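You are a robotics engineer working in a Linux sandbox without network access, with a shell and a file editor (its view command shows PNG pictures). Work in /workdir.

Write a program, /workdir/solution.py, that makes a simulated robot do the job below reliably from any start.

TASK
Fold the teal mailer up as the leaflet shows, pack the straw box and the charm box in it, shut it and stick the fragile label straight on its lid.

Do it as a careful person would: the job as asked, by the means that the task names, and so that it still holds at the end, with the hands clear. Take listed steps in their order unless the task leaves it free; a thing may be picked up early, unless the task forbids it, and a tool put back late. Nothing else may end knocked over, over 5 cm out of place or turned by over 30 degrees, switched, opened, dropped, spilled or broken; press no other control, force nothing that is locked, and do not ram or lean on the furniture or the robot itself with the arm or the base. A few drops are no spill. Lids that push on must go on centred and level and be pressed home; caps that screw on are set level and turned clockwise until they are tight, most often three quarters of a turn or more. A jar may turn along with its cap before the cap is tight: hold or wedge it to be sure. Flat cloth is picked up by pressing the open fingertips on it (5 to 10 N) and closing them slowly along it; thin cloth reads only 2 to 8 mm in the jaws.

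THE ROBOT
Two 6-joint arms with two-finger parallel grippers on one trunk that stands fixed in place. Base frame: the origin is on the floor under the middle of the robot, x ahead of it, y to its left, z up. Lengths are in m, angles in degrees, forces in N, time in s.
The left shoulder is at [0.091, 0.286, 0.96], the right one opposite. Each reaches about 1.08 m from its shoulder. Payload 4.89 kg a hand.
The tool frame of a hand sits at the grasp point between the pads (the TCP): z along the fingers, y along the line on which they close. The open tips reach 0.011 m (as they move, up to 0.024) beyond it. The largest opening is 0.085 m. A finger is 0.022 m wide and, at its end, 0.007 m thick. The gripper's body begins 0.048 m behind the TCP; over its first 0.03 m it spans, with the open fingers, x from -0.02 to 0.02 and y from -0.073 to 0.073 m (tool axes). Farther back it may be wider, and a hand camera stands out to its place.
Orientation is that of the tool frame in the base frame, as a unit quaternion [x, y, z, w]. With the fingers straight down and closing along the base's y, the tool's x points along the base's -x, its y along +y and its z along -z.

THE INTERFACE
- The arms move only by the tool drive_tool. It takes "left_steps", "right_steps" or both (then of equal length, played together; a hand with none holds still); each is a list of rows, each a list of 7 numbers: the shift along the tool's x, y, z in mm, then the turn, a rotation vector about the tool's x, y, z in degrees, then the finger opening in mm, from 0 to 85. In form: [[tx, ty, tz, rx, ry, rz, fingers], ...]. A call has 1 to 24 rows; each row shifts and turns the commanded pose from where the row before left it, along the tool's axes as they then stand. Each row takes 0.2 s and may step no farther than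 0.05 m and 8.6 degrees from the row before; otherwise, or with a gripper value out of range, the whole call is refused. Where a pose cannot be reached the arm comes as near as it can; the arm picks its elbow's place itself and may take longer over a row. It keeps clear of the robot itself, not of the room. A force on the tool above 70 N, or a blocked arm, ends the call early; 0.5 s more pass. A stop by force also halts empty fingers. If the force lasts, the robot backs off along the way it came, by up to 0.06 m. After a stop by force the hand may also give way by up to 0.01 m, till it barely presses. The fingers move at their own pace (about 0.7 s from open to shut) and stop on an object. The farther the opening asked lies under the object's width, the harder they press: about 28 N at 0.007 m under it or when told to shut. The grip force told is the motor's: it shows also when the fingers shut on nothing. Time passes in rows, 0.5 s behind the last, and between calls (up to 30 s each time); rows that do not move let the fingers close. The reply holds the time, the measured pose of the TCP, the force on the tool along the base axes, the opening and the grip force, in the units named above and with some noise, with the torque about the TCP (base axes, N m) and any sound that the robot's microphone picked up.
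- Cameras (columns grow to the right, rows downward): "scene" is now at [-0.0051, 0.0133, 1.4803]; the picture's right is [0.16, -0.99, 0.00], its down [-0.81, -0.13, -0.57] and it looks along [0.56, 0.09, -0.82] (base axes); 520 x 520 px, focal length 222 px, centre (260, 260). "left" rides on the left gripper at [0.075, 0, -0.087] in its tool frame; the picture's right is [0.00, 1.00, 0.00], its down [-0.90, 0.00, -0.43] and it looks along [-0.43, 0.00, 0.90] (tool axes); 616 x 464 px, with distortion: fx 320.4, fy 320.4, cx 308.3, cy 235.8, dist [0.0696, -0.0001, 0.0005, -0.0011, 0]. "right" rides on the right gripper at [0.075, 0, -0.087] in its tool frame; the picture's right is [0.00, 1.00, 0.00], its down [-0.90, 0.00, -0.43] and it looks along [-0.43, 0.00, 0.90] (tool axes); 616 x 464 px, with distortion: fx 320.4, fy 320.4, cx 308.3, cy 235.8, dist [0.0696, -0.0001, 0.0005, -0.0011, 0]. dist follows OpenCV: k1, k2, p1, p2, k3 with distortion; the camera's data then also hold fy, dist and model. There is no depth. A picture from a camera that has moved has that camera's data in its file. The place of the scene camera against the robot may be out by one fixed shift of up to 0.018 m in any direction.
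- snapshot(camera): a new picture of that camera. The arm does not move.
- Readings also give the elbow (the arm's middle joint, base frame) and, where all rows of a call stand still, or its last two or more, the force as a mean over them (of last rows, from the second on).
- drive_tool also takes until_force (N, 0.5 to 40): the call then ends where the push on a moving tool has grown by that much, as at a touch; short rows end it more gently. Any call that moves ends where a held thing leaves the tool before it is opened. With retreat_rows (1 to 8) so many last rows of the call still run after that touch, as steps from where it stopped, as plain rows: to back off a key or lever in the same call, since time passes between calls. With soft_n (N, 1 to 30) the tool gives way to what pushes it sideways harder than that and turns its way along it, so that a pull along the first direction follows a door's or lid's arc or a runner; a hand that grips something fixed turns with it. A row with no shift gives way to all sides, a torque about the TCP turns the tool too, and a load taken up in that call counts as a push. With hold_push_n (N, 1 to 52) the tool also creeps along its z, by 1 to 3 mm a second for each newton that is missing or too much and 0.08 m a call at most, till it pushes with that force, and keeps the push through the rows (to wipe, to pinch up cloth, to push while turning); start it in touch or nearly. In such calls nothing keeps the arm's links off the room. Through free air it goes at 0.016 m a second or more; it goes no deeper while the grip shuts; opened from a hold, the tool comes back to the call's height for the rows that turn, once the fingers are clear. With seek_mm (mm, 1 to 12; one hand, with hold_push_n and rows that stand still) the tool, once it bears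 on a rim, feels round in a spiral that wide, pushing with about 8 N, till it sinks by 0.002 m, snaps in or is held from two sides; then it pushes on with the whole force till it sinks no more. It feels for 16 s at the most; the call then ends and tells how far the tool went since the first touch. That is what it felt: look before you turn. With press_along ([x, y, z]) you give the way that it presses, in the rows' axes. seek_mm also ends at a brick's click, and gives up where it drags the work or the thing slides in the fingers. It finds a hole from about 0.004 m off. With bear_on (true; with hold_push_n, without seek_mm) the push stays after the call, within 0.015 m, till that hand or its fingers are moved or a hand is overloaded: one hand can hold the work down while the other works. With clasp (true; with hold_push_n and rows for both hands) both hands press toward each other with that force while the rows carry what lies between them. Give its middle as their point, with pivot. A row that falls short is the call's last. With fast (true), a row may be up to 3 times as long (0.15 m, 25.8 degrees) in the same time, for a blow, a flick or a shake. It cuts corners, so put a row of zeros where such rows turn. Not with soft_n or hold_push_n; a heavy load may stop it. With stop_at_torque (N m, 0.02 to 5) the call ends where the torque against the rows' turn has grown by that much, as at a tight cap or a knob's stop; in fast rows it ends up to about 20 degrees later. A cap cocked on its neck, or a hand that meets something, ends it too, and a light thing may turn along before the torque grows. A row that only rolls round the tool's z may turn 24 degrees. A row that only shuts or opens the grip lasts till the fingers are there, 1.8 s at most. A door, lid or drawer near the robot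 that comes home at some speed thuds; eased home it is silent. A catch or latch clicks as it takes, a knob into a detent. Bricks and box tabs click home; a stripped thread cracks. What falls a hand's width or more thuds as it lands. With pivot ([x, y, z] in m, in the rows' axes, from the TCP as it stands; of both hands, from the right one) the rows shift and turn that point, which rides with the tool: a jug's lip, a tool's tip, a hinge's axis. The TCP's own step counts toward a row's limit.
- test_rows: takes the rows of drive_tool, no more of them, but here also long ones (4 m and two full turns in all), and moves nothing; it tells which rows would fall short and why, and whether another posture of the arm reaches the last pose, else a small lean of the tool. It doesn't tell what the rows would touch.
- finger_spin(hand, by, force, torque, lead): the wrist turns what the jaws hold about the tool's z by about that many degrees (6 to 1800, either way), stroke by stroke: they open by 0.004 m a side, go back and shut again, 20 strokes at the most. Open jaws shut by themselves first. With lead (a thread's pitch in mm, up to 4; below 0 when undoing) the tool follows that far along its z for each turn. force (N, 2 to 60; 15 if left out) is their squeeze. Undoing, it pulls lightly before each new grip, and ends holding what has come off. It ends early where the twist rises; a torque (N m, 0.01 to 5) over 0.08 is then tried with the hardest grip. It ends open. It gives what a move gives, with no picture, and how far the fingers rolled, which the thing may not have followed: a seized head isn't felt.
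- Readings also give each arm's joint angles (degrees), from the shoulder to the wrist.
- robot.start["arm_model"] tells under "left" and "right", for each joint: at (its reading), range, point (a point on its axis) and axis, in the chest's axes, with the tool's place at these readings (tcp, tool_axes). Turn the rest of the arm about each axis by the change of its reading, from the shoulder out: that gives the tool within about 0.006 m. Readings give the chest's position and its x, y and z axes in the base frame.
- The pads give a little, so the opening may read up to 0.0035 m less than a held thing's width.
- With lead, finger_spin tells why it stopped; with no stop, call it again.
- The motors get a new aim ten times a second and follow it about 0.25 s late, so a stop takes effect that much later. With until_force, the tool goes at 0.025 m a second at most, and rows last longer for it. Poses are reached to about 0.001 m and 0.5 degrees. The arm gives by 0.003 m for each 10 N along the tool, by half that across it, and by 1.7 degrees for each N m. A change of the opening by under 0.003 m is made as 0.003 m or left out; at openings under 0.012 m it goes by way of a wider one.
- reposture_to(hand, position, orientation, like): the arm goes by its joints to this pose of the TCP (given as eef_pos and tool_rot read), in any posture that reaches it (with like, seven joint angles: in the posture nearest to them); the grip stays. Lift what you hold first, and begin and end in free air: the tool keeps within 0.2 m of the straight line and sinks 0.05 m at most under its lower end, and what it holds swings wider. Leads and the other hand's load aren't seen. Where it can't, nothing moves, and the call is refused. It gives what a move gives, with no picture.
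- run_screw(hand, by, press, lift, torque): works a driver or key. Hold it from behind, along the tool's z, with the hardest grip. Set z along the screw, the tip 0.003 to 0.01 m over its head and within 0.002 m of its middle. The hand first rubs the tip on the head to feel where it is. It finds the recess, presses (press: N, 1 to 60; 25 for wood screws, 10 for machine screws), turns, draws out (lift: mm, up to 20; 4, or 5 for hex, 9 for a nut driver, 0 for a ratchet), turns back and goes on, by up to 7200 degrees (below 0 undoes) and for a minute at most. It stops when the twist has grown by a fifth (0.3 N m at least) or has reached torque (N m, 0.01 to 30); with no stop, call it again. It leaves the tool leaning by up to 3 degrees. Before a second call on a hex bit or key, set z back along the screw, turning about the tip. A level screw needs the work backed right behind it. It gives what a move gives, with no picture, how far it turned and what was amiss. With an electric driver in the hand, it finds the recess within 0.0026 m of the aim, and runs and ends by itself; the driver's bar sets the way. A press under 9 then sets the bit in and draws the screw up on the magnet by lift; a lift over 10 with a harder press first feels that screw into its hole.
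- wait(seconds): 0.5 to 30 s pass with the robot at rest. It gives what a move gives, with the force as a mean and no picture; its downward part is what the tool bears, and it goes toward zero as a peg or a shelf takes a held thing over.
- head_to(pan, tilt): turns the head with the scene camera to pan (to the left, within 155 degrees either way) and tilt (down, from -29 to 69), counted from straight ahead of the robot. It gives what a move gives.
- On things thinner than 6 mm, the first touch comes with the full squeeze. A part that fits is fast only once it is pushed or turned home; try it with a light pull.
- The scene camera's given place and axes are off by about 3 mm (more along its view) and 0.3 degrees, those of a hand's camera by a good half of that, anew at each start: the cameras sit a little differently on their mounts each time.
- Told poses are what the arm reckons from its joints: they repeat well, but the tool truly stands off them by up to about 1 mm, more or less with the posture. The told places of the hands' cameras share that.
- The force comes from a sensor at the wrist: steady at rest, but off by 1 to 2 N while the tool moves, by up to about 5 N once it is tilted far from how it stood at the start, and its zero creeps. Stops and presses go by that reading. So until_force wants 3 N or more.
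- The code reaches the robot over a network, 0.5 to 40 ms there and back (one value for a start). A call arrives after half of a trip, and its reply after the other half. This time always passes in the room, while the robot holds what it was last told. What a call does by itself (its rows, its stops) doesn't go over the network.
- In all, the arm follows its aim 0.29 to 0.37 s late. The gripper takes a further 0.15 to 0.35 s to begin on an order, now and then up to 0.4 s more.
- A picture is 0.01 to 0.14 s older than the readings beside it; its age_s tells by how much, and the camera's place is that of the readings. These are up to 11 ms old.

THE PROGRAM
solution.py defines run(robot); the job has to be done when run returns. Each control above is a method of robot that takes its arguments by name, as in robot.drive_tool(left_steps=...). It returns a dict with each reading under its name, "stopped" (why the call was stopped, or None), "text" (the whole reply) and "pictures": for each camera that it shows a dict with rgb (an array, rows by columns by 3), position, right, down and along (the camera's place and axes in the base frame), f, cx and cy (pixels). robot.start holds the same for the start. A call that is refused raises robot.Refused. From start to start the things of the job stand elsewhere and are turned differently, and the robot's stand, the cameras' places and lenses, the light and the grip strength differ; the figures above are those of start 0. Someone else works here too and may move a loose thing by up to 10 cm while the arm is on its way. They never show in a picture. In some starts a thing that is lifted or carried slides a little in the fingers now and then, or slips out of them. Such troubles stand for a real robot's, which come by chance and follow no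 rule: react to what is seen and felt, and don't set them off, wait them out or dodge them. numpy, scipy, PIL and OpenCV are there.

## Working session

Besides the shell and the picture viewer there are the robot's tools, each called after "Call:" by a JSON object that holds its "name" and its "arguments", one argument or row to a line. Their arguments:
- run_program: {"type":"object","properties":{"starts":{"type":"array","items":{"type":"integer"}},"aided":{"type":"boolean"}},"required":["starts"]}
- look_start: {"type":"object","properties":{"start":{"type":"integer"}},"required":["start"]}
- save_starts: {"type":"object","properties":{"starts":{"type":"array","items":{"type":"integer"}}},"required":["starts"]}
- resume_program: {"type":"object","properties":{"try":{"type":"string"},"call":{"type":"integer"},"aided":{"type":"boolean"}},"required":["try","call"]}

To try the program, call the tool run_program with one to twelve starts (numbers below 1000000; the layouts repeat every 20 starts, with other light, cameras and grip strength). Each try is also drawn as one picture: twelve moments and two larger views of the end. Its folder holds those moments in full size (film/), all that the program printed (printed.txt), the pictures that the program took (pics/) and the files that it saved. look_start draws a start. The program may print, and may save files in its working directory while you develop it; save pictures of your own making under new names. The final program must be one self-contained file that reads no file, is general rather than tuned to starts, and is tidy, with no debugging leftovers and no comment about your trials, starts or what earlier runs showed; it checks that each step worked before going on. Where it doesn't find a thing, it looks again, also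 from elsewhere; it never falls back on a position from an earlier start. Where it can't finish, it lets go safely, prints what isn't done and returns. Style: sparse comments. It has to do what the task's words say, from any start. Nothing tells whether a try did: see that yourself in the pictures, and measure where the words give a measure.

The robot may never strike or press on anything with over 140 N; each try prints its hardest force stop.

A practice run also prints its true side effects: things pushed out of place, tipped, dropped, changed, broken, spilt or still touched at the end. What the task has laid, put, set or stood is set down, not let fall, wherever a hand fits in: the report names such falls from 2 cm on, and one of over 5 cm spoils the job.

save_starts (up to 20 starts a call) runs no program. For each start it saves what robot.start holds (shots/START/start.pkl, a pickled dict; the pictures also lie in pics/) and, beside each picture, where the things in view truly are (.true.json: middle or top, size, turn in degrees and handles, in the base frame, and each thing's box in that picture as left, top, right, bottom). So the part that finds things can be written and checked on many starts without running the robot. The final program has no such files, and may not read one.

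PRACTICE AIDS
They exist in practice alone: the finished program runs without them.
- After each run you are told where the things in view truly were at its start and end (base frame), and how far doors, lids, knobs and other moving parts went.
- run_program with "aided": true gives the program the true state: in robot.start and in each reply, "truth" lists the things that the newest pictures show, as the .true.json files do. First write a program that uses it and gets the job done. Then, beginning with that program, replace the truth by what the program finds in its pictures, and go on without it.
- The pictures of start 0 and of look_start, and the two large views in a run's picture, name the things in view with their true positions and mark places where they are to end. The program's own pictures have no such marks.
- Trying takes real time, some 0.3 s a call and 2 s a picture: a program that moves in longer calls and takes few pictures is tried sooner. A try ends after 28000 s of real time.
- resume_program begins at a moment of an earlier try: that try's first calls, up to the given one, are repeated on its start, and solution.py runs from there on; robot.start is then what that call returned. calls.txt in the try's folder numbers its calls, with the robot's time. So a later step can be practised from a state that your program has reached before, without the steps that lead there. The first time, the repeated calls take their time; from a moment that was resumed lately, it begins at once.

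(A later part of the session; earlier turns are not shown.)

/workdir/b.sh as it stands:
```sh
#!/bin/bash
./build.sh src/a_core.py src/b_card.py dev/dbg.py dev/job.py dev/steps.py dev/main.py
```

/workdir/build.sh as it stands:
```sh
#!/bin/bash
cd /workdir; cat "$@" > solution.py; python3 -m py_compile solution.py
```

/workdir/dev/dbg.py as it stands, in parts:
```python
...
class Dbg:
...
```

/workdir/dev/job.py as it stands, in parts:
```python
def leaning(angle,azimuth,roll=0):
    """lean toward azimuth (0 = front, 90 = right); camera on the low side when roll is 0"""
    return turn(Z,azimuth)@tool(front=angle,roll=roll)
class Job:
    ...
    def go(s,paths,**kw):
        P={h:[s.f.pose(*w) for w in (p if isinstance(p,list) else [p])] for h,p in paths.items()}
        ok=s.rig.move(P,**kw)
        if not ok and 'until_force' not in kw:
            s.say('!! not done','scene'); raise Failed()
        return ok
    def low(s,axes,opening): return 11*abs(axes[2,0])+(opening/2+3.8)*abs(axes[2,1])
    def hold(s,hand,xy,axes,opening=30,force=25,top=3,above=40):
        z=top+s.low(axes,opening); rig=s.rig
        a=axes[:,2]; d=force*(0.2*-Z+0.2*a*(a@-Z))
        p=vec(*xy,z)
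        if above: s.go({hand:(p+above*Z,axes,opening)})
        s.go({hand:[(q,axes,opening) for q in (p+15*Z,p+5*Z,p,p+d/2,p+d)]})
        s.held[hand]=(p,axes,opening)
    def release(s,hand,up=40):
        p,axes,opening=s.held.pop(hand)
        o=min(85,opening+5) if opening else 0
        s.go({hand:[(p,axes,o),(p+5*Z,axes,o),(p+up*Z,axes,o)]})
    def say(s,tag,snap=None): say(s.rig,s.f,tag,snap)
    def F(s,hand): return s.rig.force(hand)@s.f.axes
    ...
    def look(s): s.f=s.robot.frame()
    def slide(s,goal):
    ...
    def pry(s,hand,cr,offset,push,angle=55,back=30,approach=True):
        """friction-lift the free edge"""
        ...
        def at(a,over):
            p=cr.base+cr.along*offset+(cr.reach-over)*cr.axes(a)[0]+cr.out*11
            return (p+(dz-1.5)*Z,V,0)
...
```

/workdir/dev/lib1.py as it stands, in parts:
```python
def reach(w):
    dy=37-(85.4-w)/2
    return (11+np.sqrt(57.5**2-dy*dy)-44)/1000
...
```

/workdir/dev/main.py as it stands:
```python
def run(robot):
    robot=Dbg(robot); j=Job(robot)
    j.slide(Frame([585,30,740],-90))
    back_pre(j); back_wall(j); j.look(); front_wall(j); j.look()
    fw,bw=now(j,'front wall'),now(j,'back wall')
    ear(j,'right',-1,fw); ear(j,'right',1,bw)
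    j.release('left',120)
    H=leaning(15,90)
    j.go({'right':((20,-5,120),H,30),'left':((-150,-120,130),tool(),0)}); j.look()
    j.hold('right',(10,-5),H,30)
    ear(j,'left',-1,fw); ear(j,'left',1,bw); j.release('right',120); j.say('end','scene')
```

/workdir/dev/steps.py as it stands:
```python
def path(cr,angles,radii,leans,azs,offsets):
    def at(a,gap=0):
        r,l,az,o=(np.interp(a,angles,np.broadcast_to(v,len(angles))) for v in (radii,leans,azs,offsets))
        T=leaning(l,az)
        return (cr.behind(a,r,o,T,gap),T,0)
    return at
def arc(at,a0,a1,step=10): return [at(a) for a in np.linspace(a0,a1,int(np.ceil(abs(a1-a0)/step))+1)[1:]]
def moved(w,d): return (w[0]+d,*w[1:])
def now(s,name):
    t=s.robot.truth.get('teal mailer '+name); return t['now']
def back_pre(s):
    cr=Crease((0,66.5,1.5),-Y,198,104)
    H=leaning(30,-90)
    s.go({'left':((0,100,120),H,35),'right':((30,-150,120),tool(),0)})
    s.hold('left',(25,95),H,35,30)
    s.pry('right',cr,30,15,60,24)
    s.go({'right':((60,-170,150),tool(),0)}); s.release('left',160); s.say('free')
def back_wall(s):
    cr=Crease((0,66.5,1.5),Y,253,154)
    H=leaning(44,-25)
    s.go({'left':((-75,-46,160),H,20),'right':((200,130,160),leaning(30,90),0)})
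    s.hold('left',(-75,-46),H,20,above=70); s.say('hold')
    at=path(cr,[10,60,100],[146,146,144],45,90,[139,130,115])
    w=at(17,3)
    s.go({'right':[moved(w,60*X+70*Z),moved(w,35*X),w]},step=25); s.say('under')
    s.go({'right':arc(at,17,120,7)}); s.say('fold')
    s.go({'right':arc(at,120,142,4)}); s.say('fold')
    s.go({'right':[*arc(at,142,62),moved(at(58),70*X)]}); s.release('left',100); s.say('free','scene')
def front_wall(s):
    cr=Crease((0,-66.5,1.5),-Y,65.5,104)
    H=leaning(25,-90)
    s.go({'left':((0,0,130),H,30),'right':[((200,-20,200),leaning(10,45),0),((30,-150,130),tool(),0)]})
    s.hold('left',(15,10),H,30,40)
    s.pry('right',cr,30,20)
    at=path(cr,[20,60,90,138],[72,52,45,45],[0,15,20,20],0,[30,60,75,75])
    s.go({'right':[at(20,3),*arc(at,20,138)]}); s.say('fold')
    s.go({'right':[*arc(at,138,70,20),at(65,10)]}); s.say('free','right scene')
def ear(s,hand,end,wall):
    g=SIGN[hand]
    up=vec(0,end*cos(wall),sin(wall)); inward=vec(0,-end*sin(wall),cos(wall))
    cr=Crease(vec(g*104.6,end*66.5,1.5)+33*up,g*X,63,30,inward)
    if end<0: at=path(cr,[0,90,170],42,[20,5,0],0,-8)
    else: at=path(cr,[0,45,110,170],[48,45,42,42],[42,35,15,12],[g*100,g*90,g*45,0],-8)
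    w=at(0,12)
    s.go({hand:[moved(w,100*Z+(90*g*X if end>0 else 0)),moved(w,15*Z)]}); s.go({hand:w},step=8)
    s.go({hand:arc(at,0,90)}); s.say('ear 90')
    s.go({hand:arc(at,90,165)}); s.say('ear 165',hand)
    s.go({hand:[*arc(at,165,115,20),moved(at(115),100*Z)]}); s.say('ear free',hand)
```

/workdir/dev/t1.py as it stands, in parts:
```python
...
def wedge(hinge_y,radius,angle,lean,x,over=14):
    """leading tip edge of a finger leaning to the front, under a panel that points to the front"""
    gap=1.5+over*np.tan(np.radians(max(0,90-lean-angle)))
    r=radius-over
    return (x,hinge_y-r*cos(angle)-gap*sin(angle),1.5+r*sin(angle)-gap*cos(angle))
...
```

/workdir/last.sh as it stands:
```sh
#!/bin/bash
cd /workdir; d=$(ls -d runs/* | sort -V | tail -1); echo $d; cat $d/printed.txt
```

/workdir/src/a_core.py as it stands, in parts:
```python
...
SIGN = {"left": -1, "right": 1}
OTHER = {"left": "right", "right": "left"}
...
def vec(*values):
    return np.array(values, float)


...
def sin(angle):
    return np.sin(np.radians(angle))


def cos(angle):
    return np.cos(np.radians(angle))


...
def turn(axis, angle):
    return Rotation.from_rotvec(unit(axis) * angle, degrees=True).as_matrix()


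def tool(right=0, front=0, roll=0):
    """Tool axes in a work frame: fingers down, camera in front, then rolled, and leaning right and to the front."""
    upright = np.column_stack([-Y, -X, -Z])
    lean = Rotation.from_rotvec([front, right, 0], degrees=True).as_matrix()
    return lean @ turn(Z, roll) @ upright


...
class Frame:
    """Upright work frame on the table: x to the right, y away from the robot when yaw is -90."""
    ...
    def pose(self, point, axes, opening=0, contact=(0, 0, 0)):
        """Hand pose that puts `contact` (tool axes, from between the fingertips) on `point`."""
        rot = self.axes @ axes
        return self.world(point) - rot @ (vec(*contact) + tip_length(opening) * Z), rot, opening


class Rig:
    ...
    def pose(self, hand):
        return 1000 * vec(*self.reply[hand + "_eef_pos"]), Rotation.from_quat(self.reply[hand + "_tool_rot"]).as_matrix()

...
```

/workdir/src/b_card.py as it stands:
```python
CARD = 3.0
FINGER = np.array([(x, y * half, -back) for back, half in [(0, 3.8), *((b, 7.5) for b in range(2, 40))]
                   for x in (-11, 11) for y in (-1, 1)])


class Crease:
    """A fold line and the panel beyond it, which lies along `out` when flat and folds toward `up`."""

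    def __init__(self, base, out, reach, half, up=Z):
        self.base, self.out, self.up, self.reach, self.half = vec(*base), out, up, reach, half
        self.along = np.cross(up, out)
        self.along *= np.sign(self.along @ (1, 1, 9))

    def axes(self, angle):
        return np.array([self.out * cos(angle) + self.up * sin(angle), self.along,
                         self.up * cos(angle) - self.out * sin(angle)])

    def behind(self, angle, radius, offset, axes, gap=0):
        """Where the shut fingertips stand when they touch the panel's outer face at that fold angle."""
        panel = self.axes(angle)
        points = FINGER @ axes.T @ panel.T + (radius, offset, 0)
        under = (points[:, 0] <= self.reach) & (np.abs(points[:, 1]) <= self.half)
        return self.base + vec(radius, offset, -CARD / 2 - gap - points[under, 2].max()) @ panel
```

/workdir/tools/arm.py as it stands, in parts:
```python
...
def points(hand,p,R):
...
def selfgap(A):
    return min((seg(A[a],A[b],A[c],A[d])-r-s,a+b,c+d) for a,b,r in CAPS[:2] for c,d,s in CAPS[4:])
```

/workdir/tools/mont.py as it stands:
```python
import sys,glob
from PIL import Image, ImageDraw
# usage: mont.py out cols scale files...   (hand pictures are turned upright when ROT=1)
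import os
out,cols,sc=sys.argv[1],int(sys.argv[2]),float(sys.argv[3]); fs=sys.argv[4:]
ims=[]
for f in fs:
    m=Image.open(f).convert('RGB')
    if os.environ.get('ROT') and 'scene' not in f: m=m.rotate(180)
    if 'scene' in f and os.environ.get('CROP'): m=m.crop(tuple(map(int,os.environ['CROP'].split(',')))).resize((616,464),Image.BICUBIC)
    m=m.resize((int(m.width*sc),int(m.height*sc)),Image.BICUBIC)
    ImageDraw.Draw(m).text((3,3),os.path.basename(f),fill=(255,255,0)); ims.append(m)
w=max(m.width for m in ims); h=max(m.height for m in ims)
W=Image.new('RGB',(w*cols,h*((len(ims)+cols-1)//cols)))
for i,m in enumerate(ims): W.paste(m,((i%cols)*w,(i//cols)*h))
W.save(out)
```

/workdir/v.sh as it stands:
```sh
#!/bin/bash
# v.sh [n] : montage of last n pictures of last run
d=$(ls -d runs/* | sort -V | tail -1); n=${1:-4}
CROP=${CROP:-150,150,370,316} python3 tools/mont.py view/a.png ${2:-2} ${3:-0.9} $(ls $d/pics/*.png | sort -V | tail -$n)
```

```bash
cd /workdir && ./last.sh | cut -c1-190 | head -14; CROP=150,130,400,318 ./v.sh 9 3 0.7
```

```text
runs/018_start10
#2 down | l[-186   89   -1] F[ 0.3  0.1 -0.1] w0 r[185 -89   0] F[-0.2  0.9  0.9] w0 | [615, 34, 741] -86 t0 
#4 slid | l[-178   81   -1] F[-0.3  0.4  0.6] w0 r[178 -80   0] F[0.9 2.2 3.2] w0 | [595, 31, 741] -87 t0 
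err [10.4  0.6  0. ] 2.2853850836047798
#12 loaded dz -0.4 got 7.5 over 5.6 | l[27 97  7] F[-3.1  1.4 18.5] w36 r[  29 -140    0] F[-0.7 -9.9  4. ] w0 | [598, 30, 742] -88 t0 
#13 pry 60 | l[27 98  7] F[-1.8  3.8 17.3] w36 r[ 30 -42 169] F[ 2.1 -8.6 11. ] w0 | [630, 31, 797] -88 t56 bw=56 fw=8 low=1 row=2
#14 let go | l[27 98  7] F[-2.   2.6 17.8] w36 r[  30 -146   50] F[-0.  -0.3  0.4] w0 | [604, 30, 763] -88 t19 bw=19 fw=1 low=2 row=2
#16 free | l[ 25  95 169] F[-1.3  1.3 -0.6] w40 r[  60 -170  149] F[ 0.   0.1 -0.1] w0 | [598, 31, 763] -88 t19 bw=19 fw=1 low=1 row=1
#19 hold | l[-75 -45   9] F[-2.9 -3.  15.1] w20 r[200 130 159] F[-0.5  1.9  1.9] w0 | [595, 31, 741] -88 t0 bw=18 fw=1
#20 under | l[-75 -45   9] F[-2.1 -3.9 15.9] w20 r[137 217   9] F[-0.3  2.4  2.5] w0 | [595, 31, 741] -88 t0 bw=18 fw=1
#21 fold | l[-74 -44   9] F[-1.5 -0.4 15.5] w20 r[114   4 131] F[-0.6  4.4  2.8] w0 | [597, 32, 742] -87 t0 bw=115 fw=1 lfe=1 low=1 l=7 rlw=13
#22 fold | l[-74 -44  10] F[-1.4 -0.4 14.9] w20 r[115 -40  99] F[-1.4  5.1  4.9] w0 | [597, 31, 741] -87 t0 fw=1 lfe=1 l=6 rlw=21
#25 free | l[-75 -46 110] F[-0.5  0.8 -0.6] w26 r[200 167 111] F[-1.1  2.5  2.6] w0 | [596, 31, 741] -87 t0 bw=68 fw=1 lbe=-1 lfe=1 l=1 rbe=-1 rlw=8
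#32 loaded dz -0.1 got 11.4 over 7.1 | l[16 12  6] F[-6.3 -1.4 30.2] w31 r[  29 -140    0] F[  2.3 -13.7   6.4] w0 | [598, 31, 741] -87 t0 bw=68 fw=1 lbe=-1 lfe=1 l=1 rbe=-1 rlw=8
```

```bash
cd /workdir && python3 - <<'E'
s=open('/workdir/dev/steps.py').read()
s=s.replace("at=path(cr,[10,60,100],[146,146,144],45,90,[139,130,115])","at=path(cr,[17,45,90,115],146,45,90,[149,135,115,80])")
s=s.replace("arc(at,120,142,4)","arc(at,120,143,4)")
s=s.replace("s.hold('left',(25,95),H,35,30)\n    s.pry('right',cr,30,15,60,24)","s.hold('left',(25,98),H,35,28,lean=-6*Y)\n    s.pry('right',cr,30,12,60,24)")
s=s.replace("H=leaning(25,-90)\n","H=leaning(30,-90)\n")
s=s.replace("s.hold('left',(15,10),H,30,40)\n    s.pry('right',cr,30,20)","s.hold('left',(15,15),H,30,38,lean=-9*Y)\n    s.pry('right',cr,30,16)")
s=s.replace("at=path(cr,[20,60,90,138],[72,52,45,45],[0,15,20,20],0,[30,60,75,75])","at=path(cr,[22,60,90,138],[68,59,48,45],[15,15,20,25],0,[30,35,50,55])")
s=s.replace("s.go({'right':[at(20,3),*arc(at,20,138)]}); s.say('fold')","s.go({'right':[at(20,3),*arc(at,20,110)]}); s.say('fold'); s.go({'right':arc(at,110,140,5)}); s.say('fold')")
open('/workdir/dev/steps.py','w').write(s)
s=open('/workdir/dev/job.py').read()
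i=s.index("    def hold("); j=s.index("    def release(")
s=s[:i]+'''    def hold(s,hand,xy,axes,opening=30,force=20,top=3,above=40,lean=0*Z):
        p=vec(*xy,top+s.low(axes,opening)); want=force*Z-lean
        s.go({hand:[(p+up*Z,axes,opening) for up in (above,15,5)]}); zero=s.F(hand)
        a=axes[:,2]; d=force*(0.2*-Z+0.2*a*(a@-Z))
        s.go({hand:[(q,axes,opening) for q in (p,p+d/2,p+d)]})
        d=d-(want-(s.F(hand)-zero))*(0.25,0.3,0.4)
        s.go({hand:(p+d,axes,opening)})
        s.held[hand]=(p,axes,opening)
'''+s[j:]
open('/workdir/dev/job.py','w').write(s)
E
./b.sh
```

```text
(no output)
```

Call:
{"name": "run_program", "arguments": {
  "starts": [10],
  "aided": true
}}

```text
start 10: the program crashed; ended at 87 s after 51 calls; force stops 1, the hardest at 70 N; side effects: order box is still touched; order box right back ear is still touched; picture: runs/019_start10/film.png
truly, at the start (base frame, m): teal mailer middle [0.615, 0.034, 0.741], turned -86.0 degrees; straw box middle [0.575, 0.396, 0.749], turned -69.0 degrees; teal mailer inside top [0.619, 0.034, 0.743], turned -86.0 degrees; charm box middle [0.681, 0.387, 0.75], turned -96.0 degrees; fragile label middle [0.612, -0.296, 0.815], turned -103.0 degrees; teal mailer right front ear middle [0.528, -0.108, 0.741], turned to -0.0 degrees (shut 90.0, open 0.0); teal mailer right wall top middle [0.629, -0.142, 0.741], turned to 0.0 degrees (shut 90.0, open 0.0); teal mailer right outer wall middle [0.626, -0.107, 0.741], turned to 0.0 degrees (shut 90.0, open 0.0); teal mailer right inner wall middle [0.631, -0.178, 0.741], turned to 0.0 degrees (shut 90.0, open 0.0); label feeder middle [0.649, -0.305, 0.777], turned -103.0 degrees; teal mailer front wall middle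 [0.517, 0.026, 0.741], turned to 0.0 degrees (shut 90.0, open 0.0); teal mailer right back ear middle [0.723, -0.093, 0.741], turned to 0.0 degrees (shut 90.0, open 0.0); teal mailer left front ear middle [0.507, 0.161, 0.741], turned to -0.0 degrees (shut 90.0, open 0.0); teal mailer left inner wall middle [0.599, 0.246, 0.741], turned to 0.0 degrees (shut 90.0, open 0.0); teal mailer left wall top middle [0.602, 0.21, 0.741], turned to 0.0 degrees (shut 90.0, open 0.0); teal mailer left outer wall middle [0.604, 0.175, 0.741], turned to 0.0 degrees (shut 90.0, open 0.0)
truly, at the end (base frame, m): teal mailer middle [0.606, 0.034, 0.741], turned -79.0 degrees; straw box middle [0.575, 0.396, 0.749], turned -69.0 degrees; teal mailer inside top [0.609, 0.035, 0.743], turned -79.0 degrees; charm box middle [0.681, 0.387, 0.75], turned -96.0 degrees; fragile label middle [0.612, -0.296, 0.815], turned -103.0 degrees; teal mailer right back ear middle [0.724, -0.081, 0.753], turned to 0.3 degrees (shut 90.0, open 0.0); teal mailer back wall middle [0.701, 0.052, 0.754], turned to 22.2 degrees (shut 90.0, open 0.0); teal mailer right wall top middle [0.638, -0.14, 0.742], turned to -0.2 degrees (shut 90.0, open 0.0); teal mailer right inner wall middle [0.645, -0.175, 0.742], turned to -0.1 degrees (shut 90.0, open 0.0); teal mailer front wall middle [0.511, 0.016, 0.755], turned to 23.9 degrees (shut 90.0, open 0.0); teal mailer right outer wall middle [0.632, -0.105, 0.742], turned to 0.4 degrees (shut 90.0, open 0.0); teal mailer right lid wing middle [0.806, -0.045, 0.805], turned to 42.5 degrees (shut 90.0, open 0.0); teal mailer left outer wall middle [0.579, 0.172, 0.742], turned to 0.5 degrees (shut 90.0, open 0.0); teal mailer left back ear middle [0.674, 0.184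, 0.753], turned to -0.9 degrees (shut 90.0, open 0.0); teal mailer right front ear middle [0.537, -0.116, 0.754], turned to -1.2 degrees (shut 90.0, open 0.0); teal mailer left front ear middle [0.487, 0.149, 0.755], turned to 0.8 degrees (shut 90.0, open 0.0)
truly, parts that move: teal mailer right front ear turns from 90 (shut) to 0 (open) degrees: -0 at the start, -1.2 to -0 on the way, -1.2 at the end; teal mailer right wall top turns from 90 (shut) to 0 (open) degrees: 0 at the start, -0.2 to 0 on the way, -0.2 at the end; teal mailer right outer wall turns from 90 (shut) to 0 (open) degrees: 0 at the start, 0 to 2.5 on the way, 0.4 at the end; teal mailer right inner wall turns from 90 (shut) to 0 (open) degrees: 0 at the start, -0.1 to 0 on the way, -0.1 at the end; teal mailer front wall turns from 90 (shut) to 0 (open) degrees: 0 at the start, 0 to 120 on the way, 23.9 at the end; teal mailer right back ear turns from 90 (shut) to 0 (open) degrees: 0 at the start, 0 to 0.3 on the way, 0.3 at the end; teal mailer left front ear turns from 90 (shut) to 0 (open) degrees: -0 at the start, -0 to 1.4 on the way, 0.8 at the end; teal mailer left inner wall turns from 90 (shut) to 0 (open) degrees: 0 at the start, 0 to 0 on the way, -0 at the end
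6 | l[16 15  7] F[-2.8  2.6 35.2] w32 r[  30 -142    0] F[  0.  -13.1   6.3] w0 | [600, 32, 741] -85 t0 bw=21 fw=1 lbe=-1 lfe=1 l=-1
#36 pry 55 | l[16 15  6] F[-2.7  3.8 34.8] w32 r[  30 -115   51] F[  2.4 -14.1  10.6] w0 | [601, 32, 741] -85 t0 bw=21 fw=54 lbe=-1 lfe=1 l=-1
#37 let go | l[16 15  6] F[-2.8  2.7 35.8] w32 r[  29 -148   25] F[-0.3  0.3  0.3] w0 | [601, 32, 741] -85 t0 bw=21 fw=24 lbe=-1 lfe=1 l=-1
#38 fold | l[16 15  6] F[-2.4  2.7 35.5] w32 r[ 51 -60  48] F[-2.2 -3.8  1.8] w0 | [601, 32, 741] -85 t0 bw=21 fw=108 lbe=-1 lfe=1 l=-1
#39 fold | l[15 21  7] F[-0.8 28.9 30.8] w28 r[ 52 -44  43] F[ -2.1 -34.5  28.8] w0 | [604, 32, 741] -83 t0 bw=21 fw=120 lbe=-1 lfe=1 l=-1
#42 free | l[15 17  6] F[-3.8  6.1 33.6] w33 r[  37 -112   42] F[-0.6  1.   1.8] w0 | [603, 32, 741] -82 t0 bw=21 fw=61 lbe=-1 lfe=1 l=-1 rlw=43
#45 ear 90 | l[13 14  6] F[-8.7  6.5 34.7] w32 r[114 -41  42] F[-0.1 -0.2 -0.3] w0 | [606, 34, 741] -79 t0 bw=22 fw=24 lbe=-1 lfe=1 low=1 l=-1 rfe=-1
#47 ear 165 | l[13 14  6] F[-8.2  6.6 34.7] w32 r[ 66 -58  33] F[0.9 0.5 0. ] w0 | [606, 34, 741] -79 t0 bw=22 fw=24 lbe=-1 lfe=1 l=-1 rfe=-1
#49 ear free | l[13 14  6] F[-8.3  7.  34.3] w32 r[ 98 -40 143] F[ 0.1 -0.1  0. ] w0 | [606, 34, 741] -79 t0 bw=22 fw=24 lbe=-1 lfe=1 l=-1 rfe=-1
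   >> 50 stopped in row 18 (right hand): the force on the tool passed its limit at 70 N (the readings are from after the stop); the commanded pose is now the measured one
   STOP 50 stopped in row 18 (right hand): the force on the tool passed its limit at 70 N (the readings are from after the stop); the commanded pose is now the m
#51 !! not done | l[12 15  7] F[-2.   0.5  5.1] w30 r[168 112   7] F[1.3 0.7 5.8] w0 | [606, 34, 741] -79 t0 bw=22 fw=24 lbe=-1 lfe=1 rfe=-1 rlw=42
Traceback (most recent call last):
  File "solution.py", line 320, in run
    ear(j,'right',-1,fw); ear(j,'right',1,bw)
                          ~~~^^^^^^^^^^^^^^^^
  File "solution.py", line 311, in ear
    s.go({hand:[moved(w,100*Z+(90*g*X if end>0 else 0)),moved(w,15*Z)]}); s.go({hand:w},step=8)
    ~~~~^^^^^^^^^^^^^^^^^^^^^^^^^^^^^^^^^^^^^^^^^^^^^^^^^^^^^^^^^^^^^^^^
  File "solution.py", line 220, in go
    s.say('!! not done','scene'); raise Failed()
                                  ^^^^^^^^^^^^^^
<run_path>.Failed
```

```bash
cd /workdir && ./last.sh | cut -c1-190 | head -22 | tail -18; CROP=150,130,400,318 ./v.sh 9 3 0.7
```

```text
#13 loaded dz -0.9 got 7.1 over 4.2 | l[25 97  7] F[-1.4  0.8 25.2] w36 r[  29 -142    0] F[ -0.6 -10.5   4.9] w0 | [595, 30, 742] -87 t0 
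#14 pry 60 | l[26 99  7] F[-0.2  4.1 24.2] w37 r[ 29 -43 169] F[ 0.4 -7.6  7.9] w0 | [627, 31, 797] -87 t57 bw=56 fw=10 low=2 row=2
#15 let go | l[26 98  7] F[-0.4  1.4 25.3] w37 r[  30 -146   49] F[ 0.2 -0.1  0. ] w0 | [600, 30, 763] -87 t19 bw=19 fw=1 low=2 row=2
#17 free | l[ 25  98 169] F[-0.9  1.2  0.4] w40 r[  60 -169  149] F[ 0.   0.1 -0.2] w0 | [600, 30, 764] -87 t19 bw=19 fw=1 low=1 row=1
#21 hold | l[-75 -45   9] F[-1.  -0.7 18.8] w20 r[201 130 159] F[-0.6  1.6  2. ] w0 | [596, 30, 741] -87 t0 bw=19 fw=1
#22 under | l[-75 -45   9] F[-0.1  0.  19.3] w20 r[149 214  18] F[-0.3  2.3  2.8] w0 | [596, 30, 741] -87 t0 bw=19 fw=1
#23 fold | l[-75 -45   9] F[-0.8  1.6 19.6] w20 r[ 80   3 133] F[-1.1  3.2  2.9] w0 | [600, 33, 741] -85 t0 bw=21 fw=1 lbe=-1 lfe=1
#24 fold | l[-75 -45   9] F[-0.8  1.7 19.3] w20 r[ 80 -43  97] F[-0.6  3.3  3.5] w0 | [600, 33, 741] -85 t0 bw=21 fw=1 lbe=-1 lfe=1
#27 free | l[-75 -46 111] F[-0.4  1.4 -0.4] w25 r[199 166 110] F[-1.1  2.9  3. ] w0 | [600, 33, 742] -85 t0 fw=1 lbe=-1 lfe=1 rlw=43
#35 loaded dz 0.1 got 9.5 over 5.6 | l[16 15  7] F[-2.8  2.6 35.2] w32 r[  30 -142    0] F[  0.  -13.1   6.3] w0 | [600, 32, 741] -85 t0 bw=21 fw=1 lbe=-1 lfe=1 l=-1
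#36 pry 55 | l[16 15  6] F[-2.7  3.8 34.8] w32 r[  30 -115   51] F[  2.4 -14.1  10.6] w0 | [601, 32, 741] -85 t0 bw=21 fw=54 lbe=-1 lfe=1 l=-1
#37 let go | l[16 15  6] F[-2.8  2.7 35.8] w32 r[  29 -148   25] F[-0.3  0.3  0.3] w0 | [601, 32, 741] -85 t0 bw=21 fw=24 lbe=-1 lfe=1 l=-1
#38 fold | l[16 15  6] F[-2.4  2.7 35.5] w32 r[ 51 -60  48] F[-2.2 -3.8  1.8] w0 | [601, 32, 741] -85 t0 bw=21 fw=108 lbe=-1 lfe=1 l=-1
#39 fold | l[15 21  7] F[-0.8 28.9 30.8] w28 r[ 52 -44  43] F[ -2.1 -34.5  28.8] w0 | [604, 32, 741] -83 t0 bw=21 fw=120 lbe=-1 lfe=1 l=-1
#42 free | l[15 17  6] F[-3.8  6.1 33.6] w33 r[  37 -112   42] F[-0.6  1.   1.8] w0 | [603, 32, 741] -82 t0 bw=21 fw=61 lbe=-1 lfe=1 l=-1 rlw=43
#45 ear 90 | l[13 14  6] F[-8.7  6.5 34.7] w32 r[114 -41  42] F[-0.1 -0.2 -0.3] w0 | [606, 34, 741] -79 t0 bw=22 fw=24 lbe=-1 lfe=1 low=1 l=-1 rfe=-1
#47 ear 165 | l[13 14  6] F[-8.2  6.6 34.7] w32 r[ 66 -58  33] F[0.9 0.5 0. ] w0 | [606, 34, 741] -79 t0 bw=22 fw=24 lbe=-1 lfe=1 l=-1 rfe=-1
#49 ear free | l[13 14  6] F[-8.3  7.  34.3] w32 r[ 98 -40 143] F[ 0.1 -0.1  0. ] w0 | [606, 34, 741] -79 t0 bw=22 fw=24 lbe=-1 lfe=1 l=-1 rfe=-1
```

```bash
cd /workdir && cat > tools/reach.py <<'E'
import sys; sys.path.insert(0,'tools')
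exec(open('src/a_core.py').read()); exec(open('src/b_card.py').read())
def leaning(angle,azimuth,roll=0): return turn(Z,azimuth)@tool(front=angle,roll=roll)
from arm import *
import arm
np.set_printoptions(suppress=True,precision=0)
def P(h,f,p,T,o=0): return points(h,*f.pose(p,T,o)[:2])
E
python3 - <<'E'
exec(open('/workdir/tools/reach.py').read())
for c in ((745,76),(745,0),(700,-140),(720,-60)):
    f=Frame([*c,740],-90)
    for h,g in (('right',1),('left',-1)):
        print(c,h,[(az,(lambda A:round(A['D']) if A else None)(P(h,f,(g*80,290,30),leaning(45,g*az)))) for az in (90,75,60,45)])
for c in ((545,0),(545,60),(545,-90),(590,30)):
    f=Frame([*c,740],-90)
    for h,g in (('right',1),('left',-1)):
        A=P(h,f,(g*75,-46,9),leaning(44,g*25),20); print(c,h,A['w2'],A['w'],A['w1'],round(A['D']),selfgap(A))
E
```

```text
(745, 76) right [(90, None), (75, None), (60, None), (45, 803)]
(745, 76) left [(90, None), (75, None), (60, 787), (45, 762)]
(745, 0) right [(90, None), (75, None), (60, 802), (45, 780)]
(745, 0) left [(90, None), (75, None), (60, 802), (45, 780)]
(700, -140) right [(90, None), (75, 772), (60, 734), (45, 707)]
(700, -140) left [(90, None), (75, None), (60, 803), (45, 786)]
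(720, -60) right [(90, None), (75, 800), (60, 765), (45, 741)]
(720, -60) left [(90, None), (75, None), (60, 794), (45, 774)]
(545, 0) right [ 266. -183.  871.] [ 331. -153.  941.] [ 317. -298.  871.] 298 (np.float64(152.52713922752923), 'se0', 'w2w')
(545, 0) left [266. 183. 871.] [331. 153. 941.] [317. 298. 871.] 298 (np.float64(152.52713922752935), 'se0', 'w2w')
(545, 60) right [ 270. -132.  871.] [331. -93. 941.] [ 338. -239.  871.] 343 (np.float64(185.0012032497479), 'se0', 'w2w')
(545, 60) left [261. 231. 872.] [331. 213. 941.] [293. 354. 872.] 257 (np.float64(119.99133245691823), 'se0', 'w2w')
(545, -90) right [ 259. -254.  873.] [ 331. -243.  941.] [ 278. -380.  873.] 239 (np.float64(104.38021880172249), 'se0', 'w2w')
(545, -90) left [272. 105. 872.] [331.  63. 941.] [346. 209. 872.] 366 (np.float64(200.58424841553676), 'se0', 'w2w')
(590, 30) right [ 311. -154.  871.] [ 376. -123.  941.] [ 366. -269.  871.] 352 (np.float64(191.27431020080564), 'se0', 'w2w')
(590, 30) left [307. 204. 871.] [376. 183. 941.] [345. 326. 871.] 313 (np.float64(163.16018839356428), 'se0', 'w2w')
```

```bash
cd /workdir
python3 - <<'E'
s=open('/workdir/dev/steps.py').read()
i=s.index("def back_pre"); j=s.index("def ear(")
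s=s[:i]+'''def wedge(cr,offset,angles,depths,leans,over=1.5):
    """finger leaning to the front with its face on the free edge"""
    def at(a,gap=0):
        d,l,o=(np.interp(a,angles,np.broadcast_to(v,len(angles))) for v in (depths,leans,offset))
        T=leaning(l,0); r=cr.reach-d*sin(min(a+l,90))+11*cos(a+l)
        return (cr.behind(a,r,o,T)+cr.axes(a)[0]*(gap-over*(a<40)),T,0)
    return at
def back_pre(s,hand):
    g=SIGN[hand]; other=OTHER[hand]
    cr=Crease((0,66.5,1.5),-Y,198,104)
    H=leaning(30,-g*90)
    at=wedge(cr,g*30,[0,60],15,[30,15])
    s.go({other:((0,100,120),H,35),hand:moved(at(0,15),100*Z)})
    s.hold(other,(g*25,98),H,35,25,lean=-4*Y)
    s.go({hand:[moved(at(0,15),25*Z),at(0,15)]},step=25); s.go({hand:[at(0,5),at(0)]}); s.say('wedge')
    s.go({hand:arc(at,0,20,3)}); s.say('20')
    s.go({hand:arc(at,20,62,7)}); s.say('62')
    s.go({hand:[*arc(at,62,22,10),at(18,25)]})
    s.go({hand:((g*60,-170,150),tool(),0)}); s.release(other,160); s.say('free')
def back_wall(s,hand):
    g=SIGN[hand]; other=OTHER[hand]
    cr=Crease((0,66.5,1.5),Y,253,93)
    H=leaning(44,-g*25)
    s.go({other:((-g*75,-46,160),H,20),hand:((g*180,200,160),leaning(30,g*70),0)})
    s.hold(other,(-g*75,-46),H,20,above=70); s.say('hold')
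    at=path(cr,[17,50,100],[226,220,212],45,[g*62,g*90,g*90],[g*82,g*78,g*75])
    w=at(16,3)
    s.go({hand:[moved(w,g*70*X+70*Z),moved(w,g*45*X),w]},step=25); s.say('under')
    s.go({hand:arc(at,16,120,7)}); s.say('fold')
    s.go({hand:arc(at,120,145,4)}); s.say('fold','scene')
    s.go({hand:[*arc(at,145,62),moved(at(58),g*120*X)]}); s.release(other,130); s.say('free','scene')
def front_wall(s,hand):
    g=SIGN[hand]; other=OTHER[hand]
    cr=Crease((0,-66.5,1.5),-Y,65.5,104)
    H=leaning(30,-g*90)
    at=wedge(cr,g*30,[0,60,90,138],[15,15,18,20],[28,20,20,30])
    s.go({other:((0,0,130),H,0),hand:moved(at(0,15),140*Z)})
    s.hold(other,(g*10,28),H,0,28,lean=-5*Y)
    s.go({hand:[moved(at(0,15),25*Z),at(0,15)]},step=25); s.go({hand:[at(0,5),at(0)]}); s.say('wedge')
    s.go({hand:arc(at,0,30,5)}); s.say('30')
    s.go({hand:arc(at,30,120)}); s.say('fold'); s.go({hand:arc(at,120,140,5)}); s.say('fold')
    s.go({hand:[*arc(at,140,70,20),moved(at(65),-15*Y)]}); s.say('free',hand+' scene')
'''+s[j:]
open('/workdir/dev/steps.py','w').write(s)
E
cat > dev/main.py <<'E'
def run(robot):
    robot=Dbg(robot); j=Job(robot)
    j.slide(Frame([518,30,740],-90))
    back_pre(j,'right'); back_wall(j,'left'); j.look(); front_wall(j,'right'); j.look()
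    fw,bw=now(j,'front wall'),now(j,'back wall')
    if min(fw,bw)<55: return
    j.release('left',130); j.hold('left',(-10,-5),leaning(15,-90),30)
    ear(j,'right',-1,fw); ear(j,'right',1,bw)
    j.release('left',120)
    H=leaning(15,90)
    j.go({'right':((20,-5,120),H,30),'left':((-150,-120,130),tool(),0)}); j.look()
    j.hold('right',(10,-5),H,30)
    ear(j,'left',-1,fw); ear(j,'left',1,bw); j.release('right',120); j.say('end','scene')
E
./b.sh
```

```text
(no output)
```

Call:
{"name": "run_program", "arguments": {
  "starts": [10],
  "aided": true
}}

```text
start 10: the program ran to its end; ended at 126 s after 78 calls; force stops 0; side effects: none; picture: runs/020_start10/film.png
truly, at the start (base frame, m): teal mailer middle [0.615, 0.034, 0.741], turned -86.0 degrees; straw box middle [0.575, 0.396, 0.749], turned -69.0 degrees; teal mailer inside top [0.619, 0.034, 0.743], turned -86.0 degrees; charm box middle [0.681, 0.387, 0.75], turned -96.0 degrees; fragile label middle [0.612, -0.296, 0.815], turned -103.0 degrees; teal mailer right front ear middle [0.528, -0.108, 0.741], turned to -0.0 degrees (shut 90.0, open 0.0); teal mailer right wall top middle [0.629, -0.142, 0.741], turned to 0.0 degrees (shut 90.0, open 0.0); teal mailer right outer wall middle [0.626, -0.107, 0.741], turned to 0.0 degrees (shut 90.0, open 0.0); teal mailer right inner wall middle [0.631, -0.178, 0.741], turned to 0.0 degrees (shut 90.0, open 0.0); label feeder middle [0.649, -0.305, 0.777], turned -103.0 degrees; teal mailer front wall middle [0.517, 0.026, 0.741], turned to 0.0 degrees (shut 90.0, open 0.0); teal mailer right back ear middle [0.723, -0.093, 0.741], turned to 0.0 degrees (shut 90.0, open 0.0); teal mailer left front ear middle [0.507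, 0.161, 0.741], turned to -0.0 degrees (shut 90.0, open 0.0); teal mailer left inner wall middle [0.599, 0.246, 0.741], turned to 0.0 degrees (shut 90.0, open 0.0); teal mailer left wall top middle [0.602, 0.21, 0.741], turned to 0.0 degrees (shut 90.0, open 0.0); teal mailer left outer wall middle [0.604, 0.175, 0.741], turned to 0.0 degrees (shut 90.0, open 0.0)
truly, at the end (base frame, m): teal mailer middle [0.537, 0.029, 0.741], turned -91.0 degrees; straw box middle [0.575, 0.396, 0.749], turned -69.0 degrees; teal mailer inside top [0.541, 0.029, 0.743], turned -91.0 degrees; charm box middle [0.681, 0.387, 0.75], turned -96.0 degrees; fragile label middle [0.612, -0.296, 0.815], turned -103.0 degrees; teal mailer front wall middle [0.444, 0.032, 0.76], turned to 34.8 degrees (shut 90.0, open 0.0); teal mailer right front ear middle [0.459, -0.078, 0.784], turned to 82.3 degrees (shut 90.0, open 0.0); teal mailer back wall middle [0.632, 0.027, 0.757], turned to 28.2 degrees (shut 90.0, open 0.0); teal mailer right back ear middle [0.614, -0.083, 0.782], turned to 78.3 degrees (shut 90.0, open 0.0); teal mailer left outer wall middle [0.54, 0.17, 0.742], turned to 0.0 degrees (shut 90.0, open 0.0); teal mailer left back ear middle [0.634, 0.162, 0.756], turned to -1.0 degrees (shut 90.0, open 0.0); teal mailer left wall top middle [0.541, 0.206, 0.742], turned to -0.0 degrees (shut 90.0, open 0.0); teal mailer left front ear middle [0.447, 0.166, 0.759], turned to -1.5 degrees (shut 90.0, open 0.0); teal mailer right outer wall middle [0.534, -0.112, 0.742], turned to 0.2 degrees (shut 90.0, open 0.0); teal mailer left lid wing middle [0.722, 0.146, 0.803], turned to -0.0 degrees (shut 90.0, open 0.0); teal mailer left inner wall middle [0.542, 0.241, 0.742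], turned to -0.0 degrees (shut 90.0, open 0.0)
truly, parts that move: teal mailer right front ear turns from 90 (shut) to 0 (open) degrees: -0 at the start, -1.5 to 161.9 on the way, 82.3 at the end; teal mailer right wall top turns from 90 (shut) to 0 (open) degrees: 0 at the start, 0 to 0 on the way, -0 at the end; teal mailer right outer wall turns from 90 (shut) to 0 (open) degrees: 0 at the start, 0 to 2.5 on the way, 0.2 at the end; teal mailer right inner wall turns from 90 (shut) to 0 (open) degrees: 0 at the start, 0 to 0 on the way, 0 at the end; teal mailer front wall turns from 90 (shut) to 0 (open) degrees: 0 at the start, 0 to 135.3 on the way, 34.8 at the end; teal mailer right back ear turns from 90 (shut) to 0 (open) degrees: 0 at the start, -1.4 to 152.7 on the way, 78.3 at the end; teal mailer left front ear turns from 90 (shut) to 0 (open) degrees: -0 at the start, -2.2 to 0.1 on the way, -1.5 at the end; teal mailer left inner wall turns from 90 (shut) to 0 (open) degrees: 0 at the start, 0 to 0 on the way, -0 at the end
0 | l[10 28  7] F[-3.1  3.7 26.3] w0 r[  31 -129   13] F[-0.3 -4.9 -0.8] w0 | [530, 30, 741] -87 t0 bw=61 fw=27 lbe=-1 l=1 rbe=-1
#35 fold | l[10 28  7] F[-2.5  3.4 26.1] w0 r[ 30 -56  39] F[-2.5 -3.   6.2] w0 | [530, 30, 741] -87 t0 bw=61 fw=116 lbe=-1 l=1 rbe=-1
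#36 fold | l[10 28  7] F[-2.5  3.9 25.6] w0 r[ 30 -43  29] F[ 0.6 -2.3  8.9] w0 | [530, 30, 741] -87 t0 bw=61 fw=135 lbe=-1 lfe=-2 l=1 rbe=-1 rfe=-2
#39 free | l[10 28  7] F[-2.5  3.8 25.2] w0 r[  30 -116   42] F[-0.9  0.7  2.2] w0 | [530, 30, 741] -87 t0 bw=61 fw=68 lbe=-1 lfe=-1 l=1 rbe=-1 rfe=-1
#46 ear 90 | l[-11  -5   4] F[-1.1 -1.5 21.3] w31 r[113 -37  40] F[ 1.9 -0.4  1. ] w0 | [531, 31, 741] -87 t0 bw=60 fw=80 lbe=-1 lfe=-1 rbe=-1 rfe=101
#48 ear 165 | l[-11  -5   4] F[-1.5 -1.3 21. ] w31 r[ 67 -54  34] F[0.7 0.6 0.1] w0 | [531, 31, 741] -87 t0 bw=60 fw=60 lbe=-1 lfe=-1 rbe=-1 rfe=162
#50 ear free | l[-11  -5   4] F[-1.7 -0.6 20.7] w31 r[ 98 -36 141] F[-0.2  0.1 -0.1] w0 | [531, 31, 741] -87 t0 bw=60 fw=60 lbe=-1 lfe=-1 rbe=-1 rfe=83
#53 ear 90 | l[-12  -5   4] F[-2.7 -1.1 20.2] w31 r[118  40  45] F[0.3 1.9 1.6] w0 | [531, 32, 741] -86 t0 bw=61 fw=60 lbe=-1 lfe=-1 rbe=86 rfe=82
#55 ear 165 | l[-12  -5   4] F[-3.7 -1.3 20.3] w31 r[67 60 34] F[ 0.2 -0.2  2.3] w0 | [531, 32, 741] -86 t0 bw=48 fw=60 lbe=-1 lfe=-1 rbe=153 rfe=82
#57 ear free | l[-12  -5   4] F[-3.4 -1.3 20.4] w31 r[ 99  40 144] F[-0.1  1.1  1.2] w0 | [531, 32, 741] -86 t0 bw=48 fw=60 lbe=-1 lfe=-1 rbe=79 rfe=82
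#65 ear 90 | l[-114  -38   40] F[-1.1  0.8  1. ] w0 r[11 -3  5] F[ 2.1  4.5 17.7] w31 | [537, 29, 741] -91 t0 bw=48 fw=35 lbe=-1 lfe=-2 rbe=78 rfe=82
#67 ear 165 | l[-68 -55  32] F[0.1 0.3 0.8] w0 r[11 -3  5] F[ 2.7  5.  17.2] w31 | [537, 29, 741] -91 t0 bw=48 fw=35 lbe=-1 lfe=-2 rbe=78 rfe=82
#69 ear free | l[-99 -36 141] F[-0.2 -0.5 -0.1] w0 r[11 -3  5] F[ 3.2  5.  17.4] w31 | [537, 29, 741] -91 t0 bw=48 fw=35 lbe=-1 lfe=-2 rbe=78 rfe=82
#72 ear 90 | l[-119   41   44] F[-0.8  0.3 -0.3] w0 r[11 -3  5] F[ 1.7  4.1 17.7] w31 | [537, 29, 741] -91 t0 bw=28 fw=35 lbe=-1 lfe=-2 rbe=78 rfe=82
#74 ear 165 | l[-67  60  33] F[ 0.4 -0.3  0.3] w0 r[11 -3  5] F[ 1.9  4.1 17.6] w31 | [537, 29, 741] -91 t0 bw=28 fw=35 lbe=-1 lfe=-2 rbe=78 rfe=82
#76 ear free | l[-98  39 144] F[0.1 0.3 0.6] w0 r[11 -3  5] F[ 2.5  4.1 18. ] w31 | [537, 29, 741] -91 t0 bw=28 fw=35 lbe=-1 lfe=-2 rbe=78 rfe=82
#78 end | l[-99  40 144] F[-0.1  0.3  0.7] w0 r[ 10  -5 125] F[ 0.3  1.2 -0.1] w35 | [537, 29, 741] -91 t0 bw=28 fw=35 lbe=-1 lfe=-2 rbe=78 rfe=82
```

```bash
cd /workdir && ./last.sh | cut -c1-190 | head -24 | tail -21; CROP=150,130,400,318 ./v.sh 9 3 0.7
```

```text
err [10.8  1.   0. ] 2.666082490448588
#11 wedge | l[25 98  7] F[-1.8 -0.1 22.8] w36 r[  30 -133  -19] F[-1.4 -2.7  3.7] w0 | [529, 30, 742] -87 t0 
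#12 20 | l[25 98  7] F[-1.5  0.5 23.1] w36 r[  30 -123   49] F[-0.5 -2.5  1.1] w0 | [532, 31, 762] -87 t18 bw=18 fw=5 low=1 row=2
#13 62 | l[25 98  7] F[-1.1  0.9 22.8] w36 r[ 30 -35 158] F[-0.2 -1.9  1. ] w0 | [563, 32, 799] -87 t60 bw=60 fw=5 low=2 row=2
#16 free | l[ 25  98 169] F[-0.7  0.7  0.1] w40 r[  60 -169  149] F[-0.1  0.  -0.3] w0 | [533, 31, 765] -87 t21 bw=20 fw=1 low=1 row=1
#20 hold | l[-180  200  161] F[-0.3  0.7  0.1] w0 r[ 75 -45  10] F[-0.2  0.2 23.4] w20 | [529, 31, 741] -87 t0 bw=20 fw=1
#21 under | l[-82 295  28] F[-2.3  2.3  0.1] w0 r[ 75 -45  10] F[-1.1  0.1 25.4] w20 | [529, 31, 741] -87 t0 bw=18 fw=1 l=-1
#22 fold | l[-75 -30 191] F[-0.3  1.7  0.2] w0 r[ 75 -45  10] F[ 0.3  1.1 25.2] w20 | [530, 30, 742] -88 t0 bw=114 fw=1 l=9 tf=2
#24 fold | l[-75 -96 141] F[ 0.3 12.3 23.2] w0 r[ 75 -46  10] F[-1.8 -4.6 18. ] w21 | [529, 31, 743] -87 t1 bw=135 fw=1 l=8 rbe=-1
#27 free | l[-197  203  174] F[0.2 1.1 0.2] w0 r[ 75 -46 140] F[-1.7  1.3  5. ] w25 | [529, 31, 741] -87 t0 bw=62 fw=1 l=1 rbe=-1
#33 wedge | l[10 28  7] F[-2.6  2.9 25.9] w0 r[  31 -133  -19] F[-1.2 -0.2  3.3] w0 | [530, 30, 741] -87 t0 bw=61 fw=1 lbe=-1 l=1 rbe=-1
#34 30 | l[10 28  7] F[-3.1  3.7 26.3] w0 r[  31 -129   13] F[-0.3 -4.9 -0.8] w0 | [530, 30, 741] -87 t0 bw=61 fw=27 lbe=-1 l=1 rbe=-1
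#35 fold | l[10 28  7] F[-2.5  3.4 26.1] w0 r[ 30 -56  39] F[-2.5 -3.   6.2] w0 | [530, 30, 741] -87 t0 bw=61 fw=116 lbe=-1 l=1 rbe=-1
#36 fold | l[10 28  7] F[-2.5  3.9 25.6] w0 r[ 30 -43  29] F[ 0.6 -2.3  8.9] w0 | [530, 30, 741] -87 t0 bw=61 fw=135 lbe=-1 lfe=-2 l=1 rbe=-1 rfe=-2
#39 free | l[10 28  7] F[-2.5  3.8 25.2] w0 r[  30 -116   42] F[-0.9  0.7  2.2] w0 | [530, 30, 741] -87 t0 bw=61 fw=68 lbe=-1 lfe=-1 l=1 rbe=-1 rfe=-1
#46 ear 90 | l[-11  -5   4] F[-1.1 -1.5 21.3] w31 r[113 -37  40] F[ 1.9 -0.4  1. ] w0 | [531, 31, 741] -87 t0 bw=60 fw=80 lbe=-1 lfe=-1 rbe=-1 rfe=101
#48 ear 165 | l[-11  -5   4] F[-1.5 -1.3 21. ] w31 r[ 67 -54  34] F[0.7 0.6 0.1] w0 | [531, 31, 741] -87 t0 bw=60 fw=60 lbe=-1 lfe=-1 rbe=-1 rfe=162
#50 ear free | l[-11  -5   4] F[-1.7 -0.6 20.7] w31 r[ 98 -36 141] F[-0.2  0.1 -0.1] w0 | [531, 31, 741] -87 t0 bw=60 fw=60 lbe=-1 lfe=-1 rbe=-1 rfe=83
#53 ear 90 | l[-12  -5   4] F[-2.7 -1.1 20.2] w31 r[118  40  45] F[0.3 1.9 1.6] w0 | [531, 32, 741] -86 t0 bw=61 fw=60 lbe=-1 lfe=-1 rbe=86 rfe=82
#55 ear 165 | l[-12  -5   4] F[-3.7 -1.3 20.3] w31 r[67 60 34] F[ 0.2 -0.2  2.3] w0 | [531, 32, 741] -86 t0 bw=48 fw=60 lbe=-1 lfe=-1 rbe=153 rfe=82
#57 ear free | l[-12  -5   4] F[-3.4 -1.3 20.4] w31 r[ 99  40 144] F[-0.1  1.1  1.2] w0 | [531, 32, 741] -86 t0 bw=48 fw=60 lbe=-1 lfe=-1 rbe=79 rfe=82
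```

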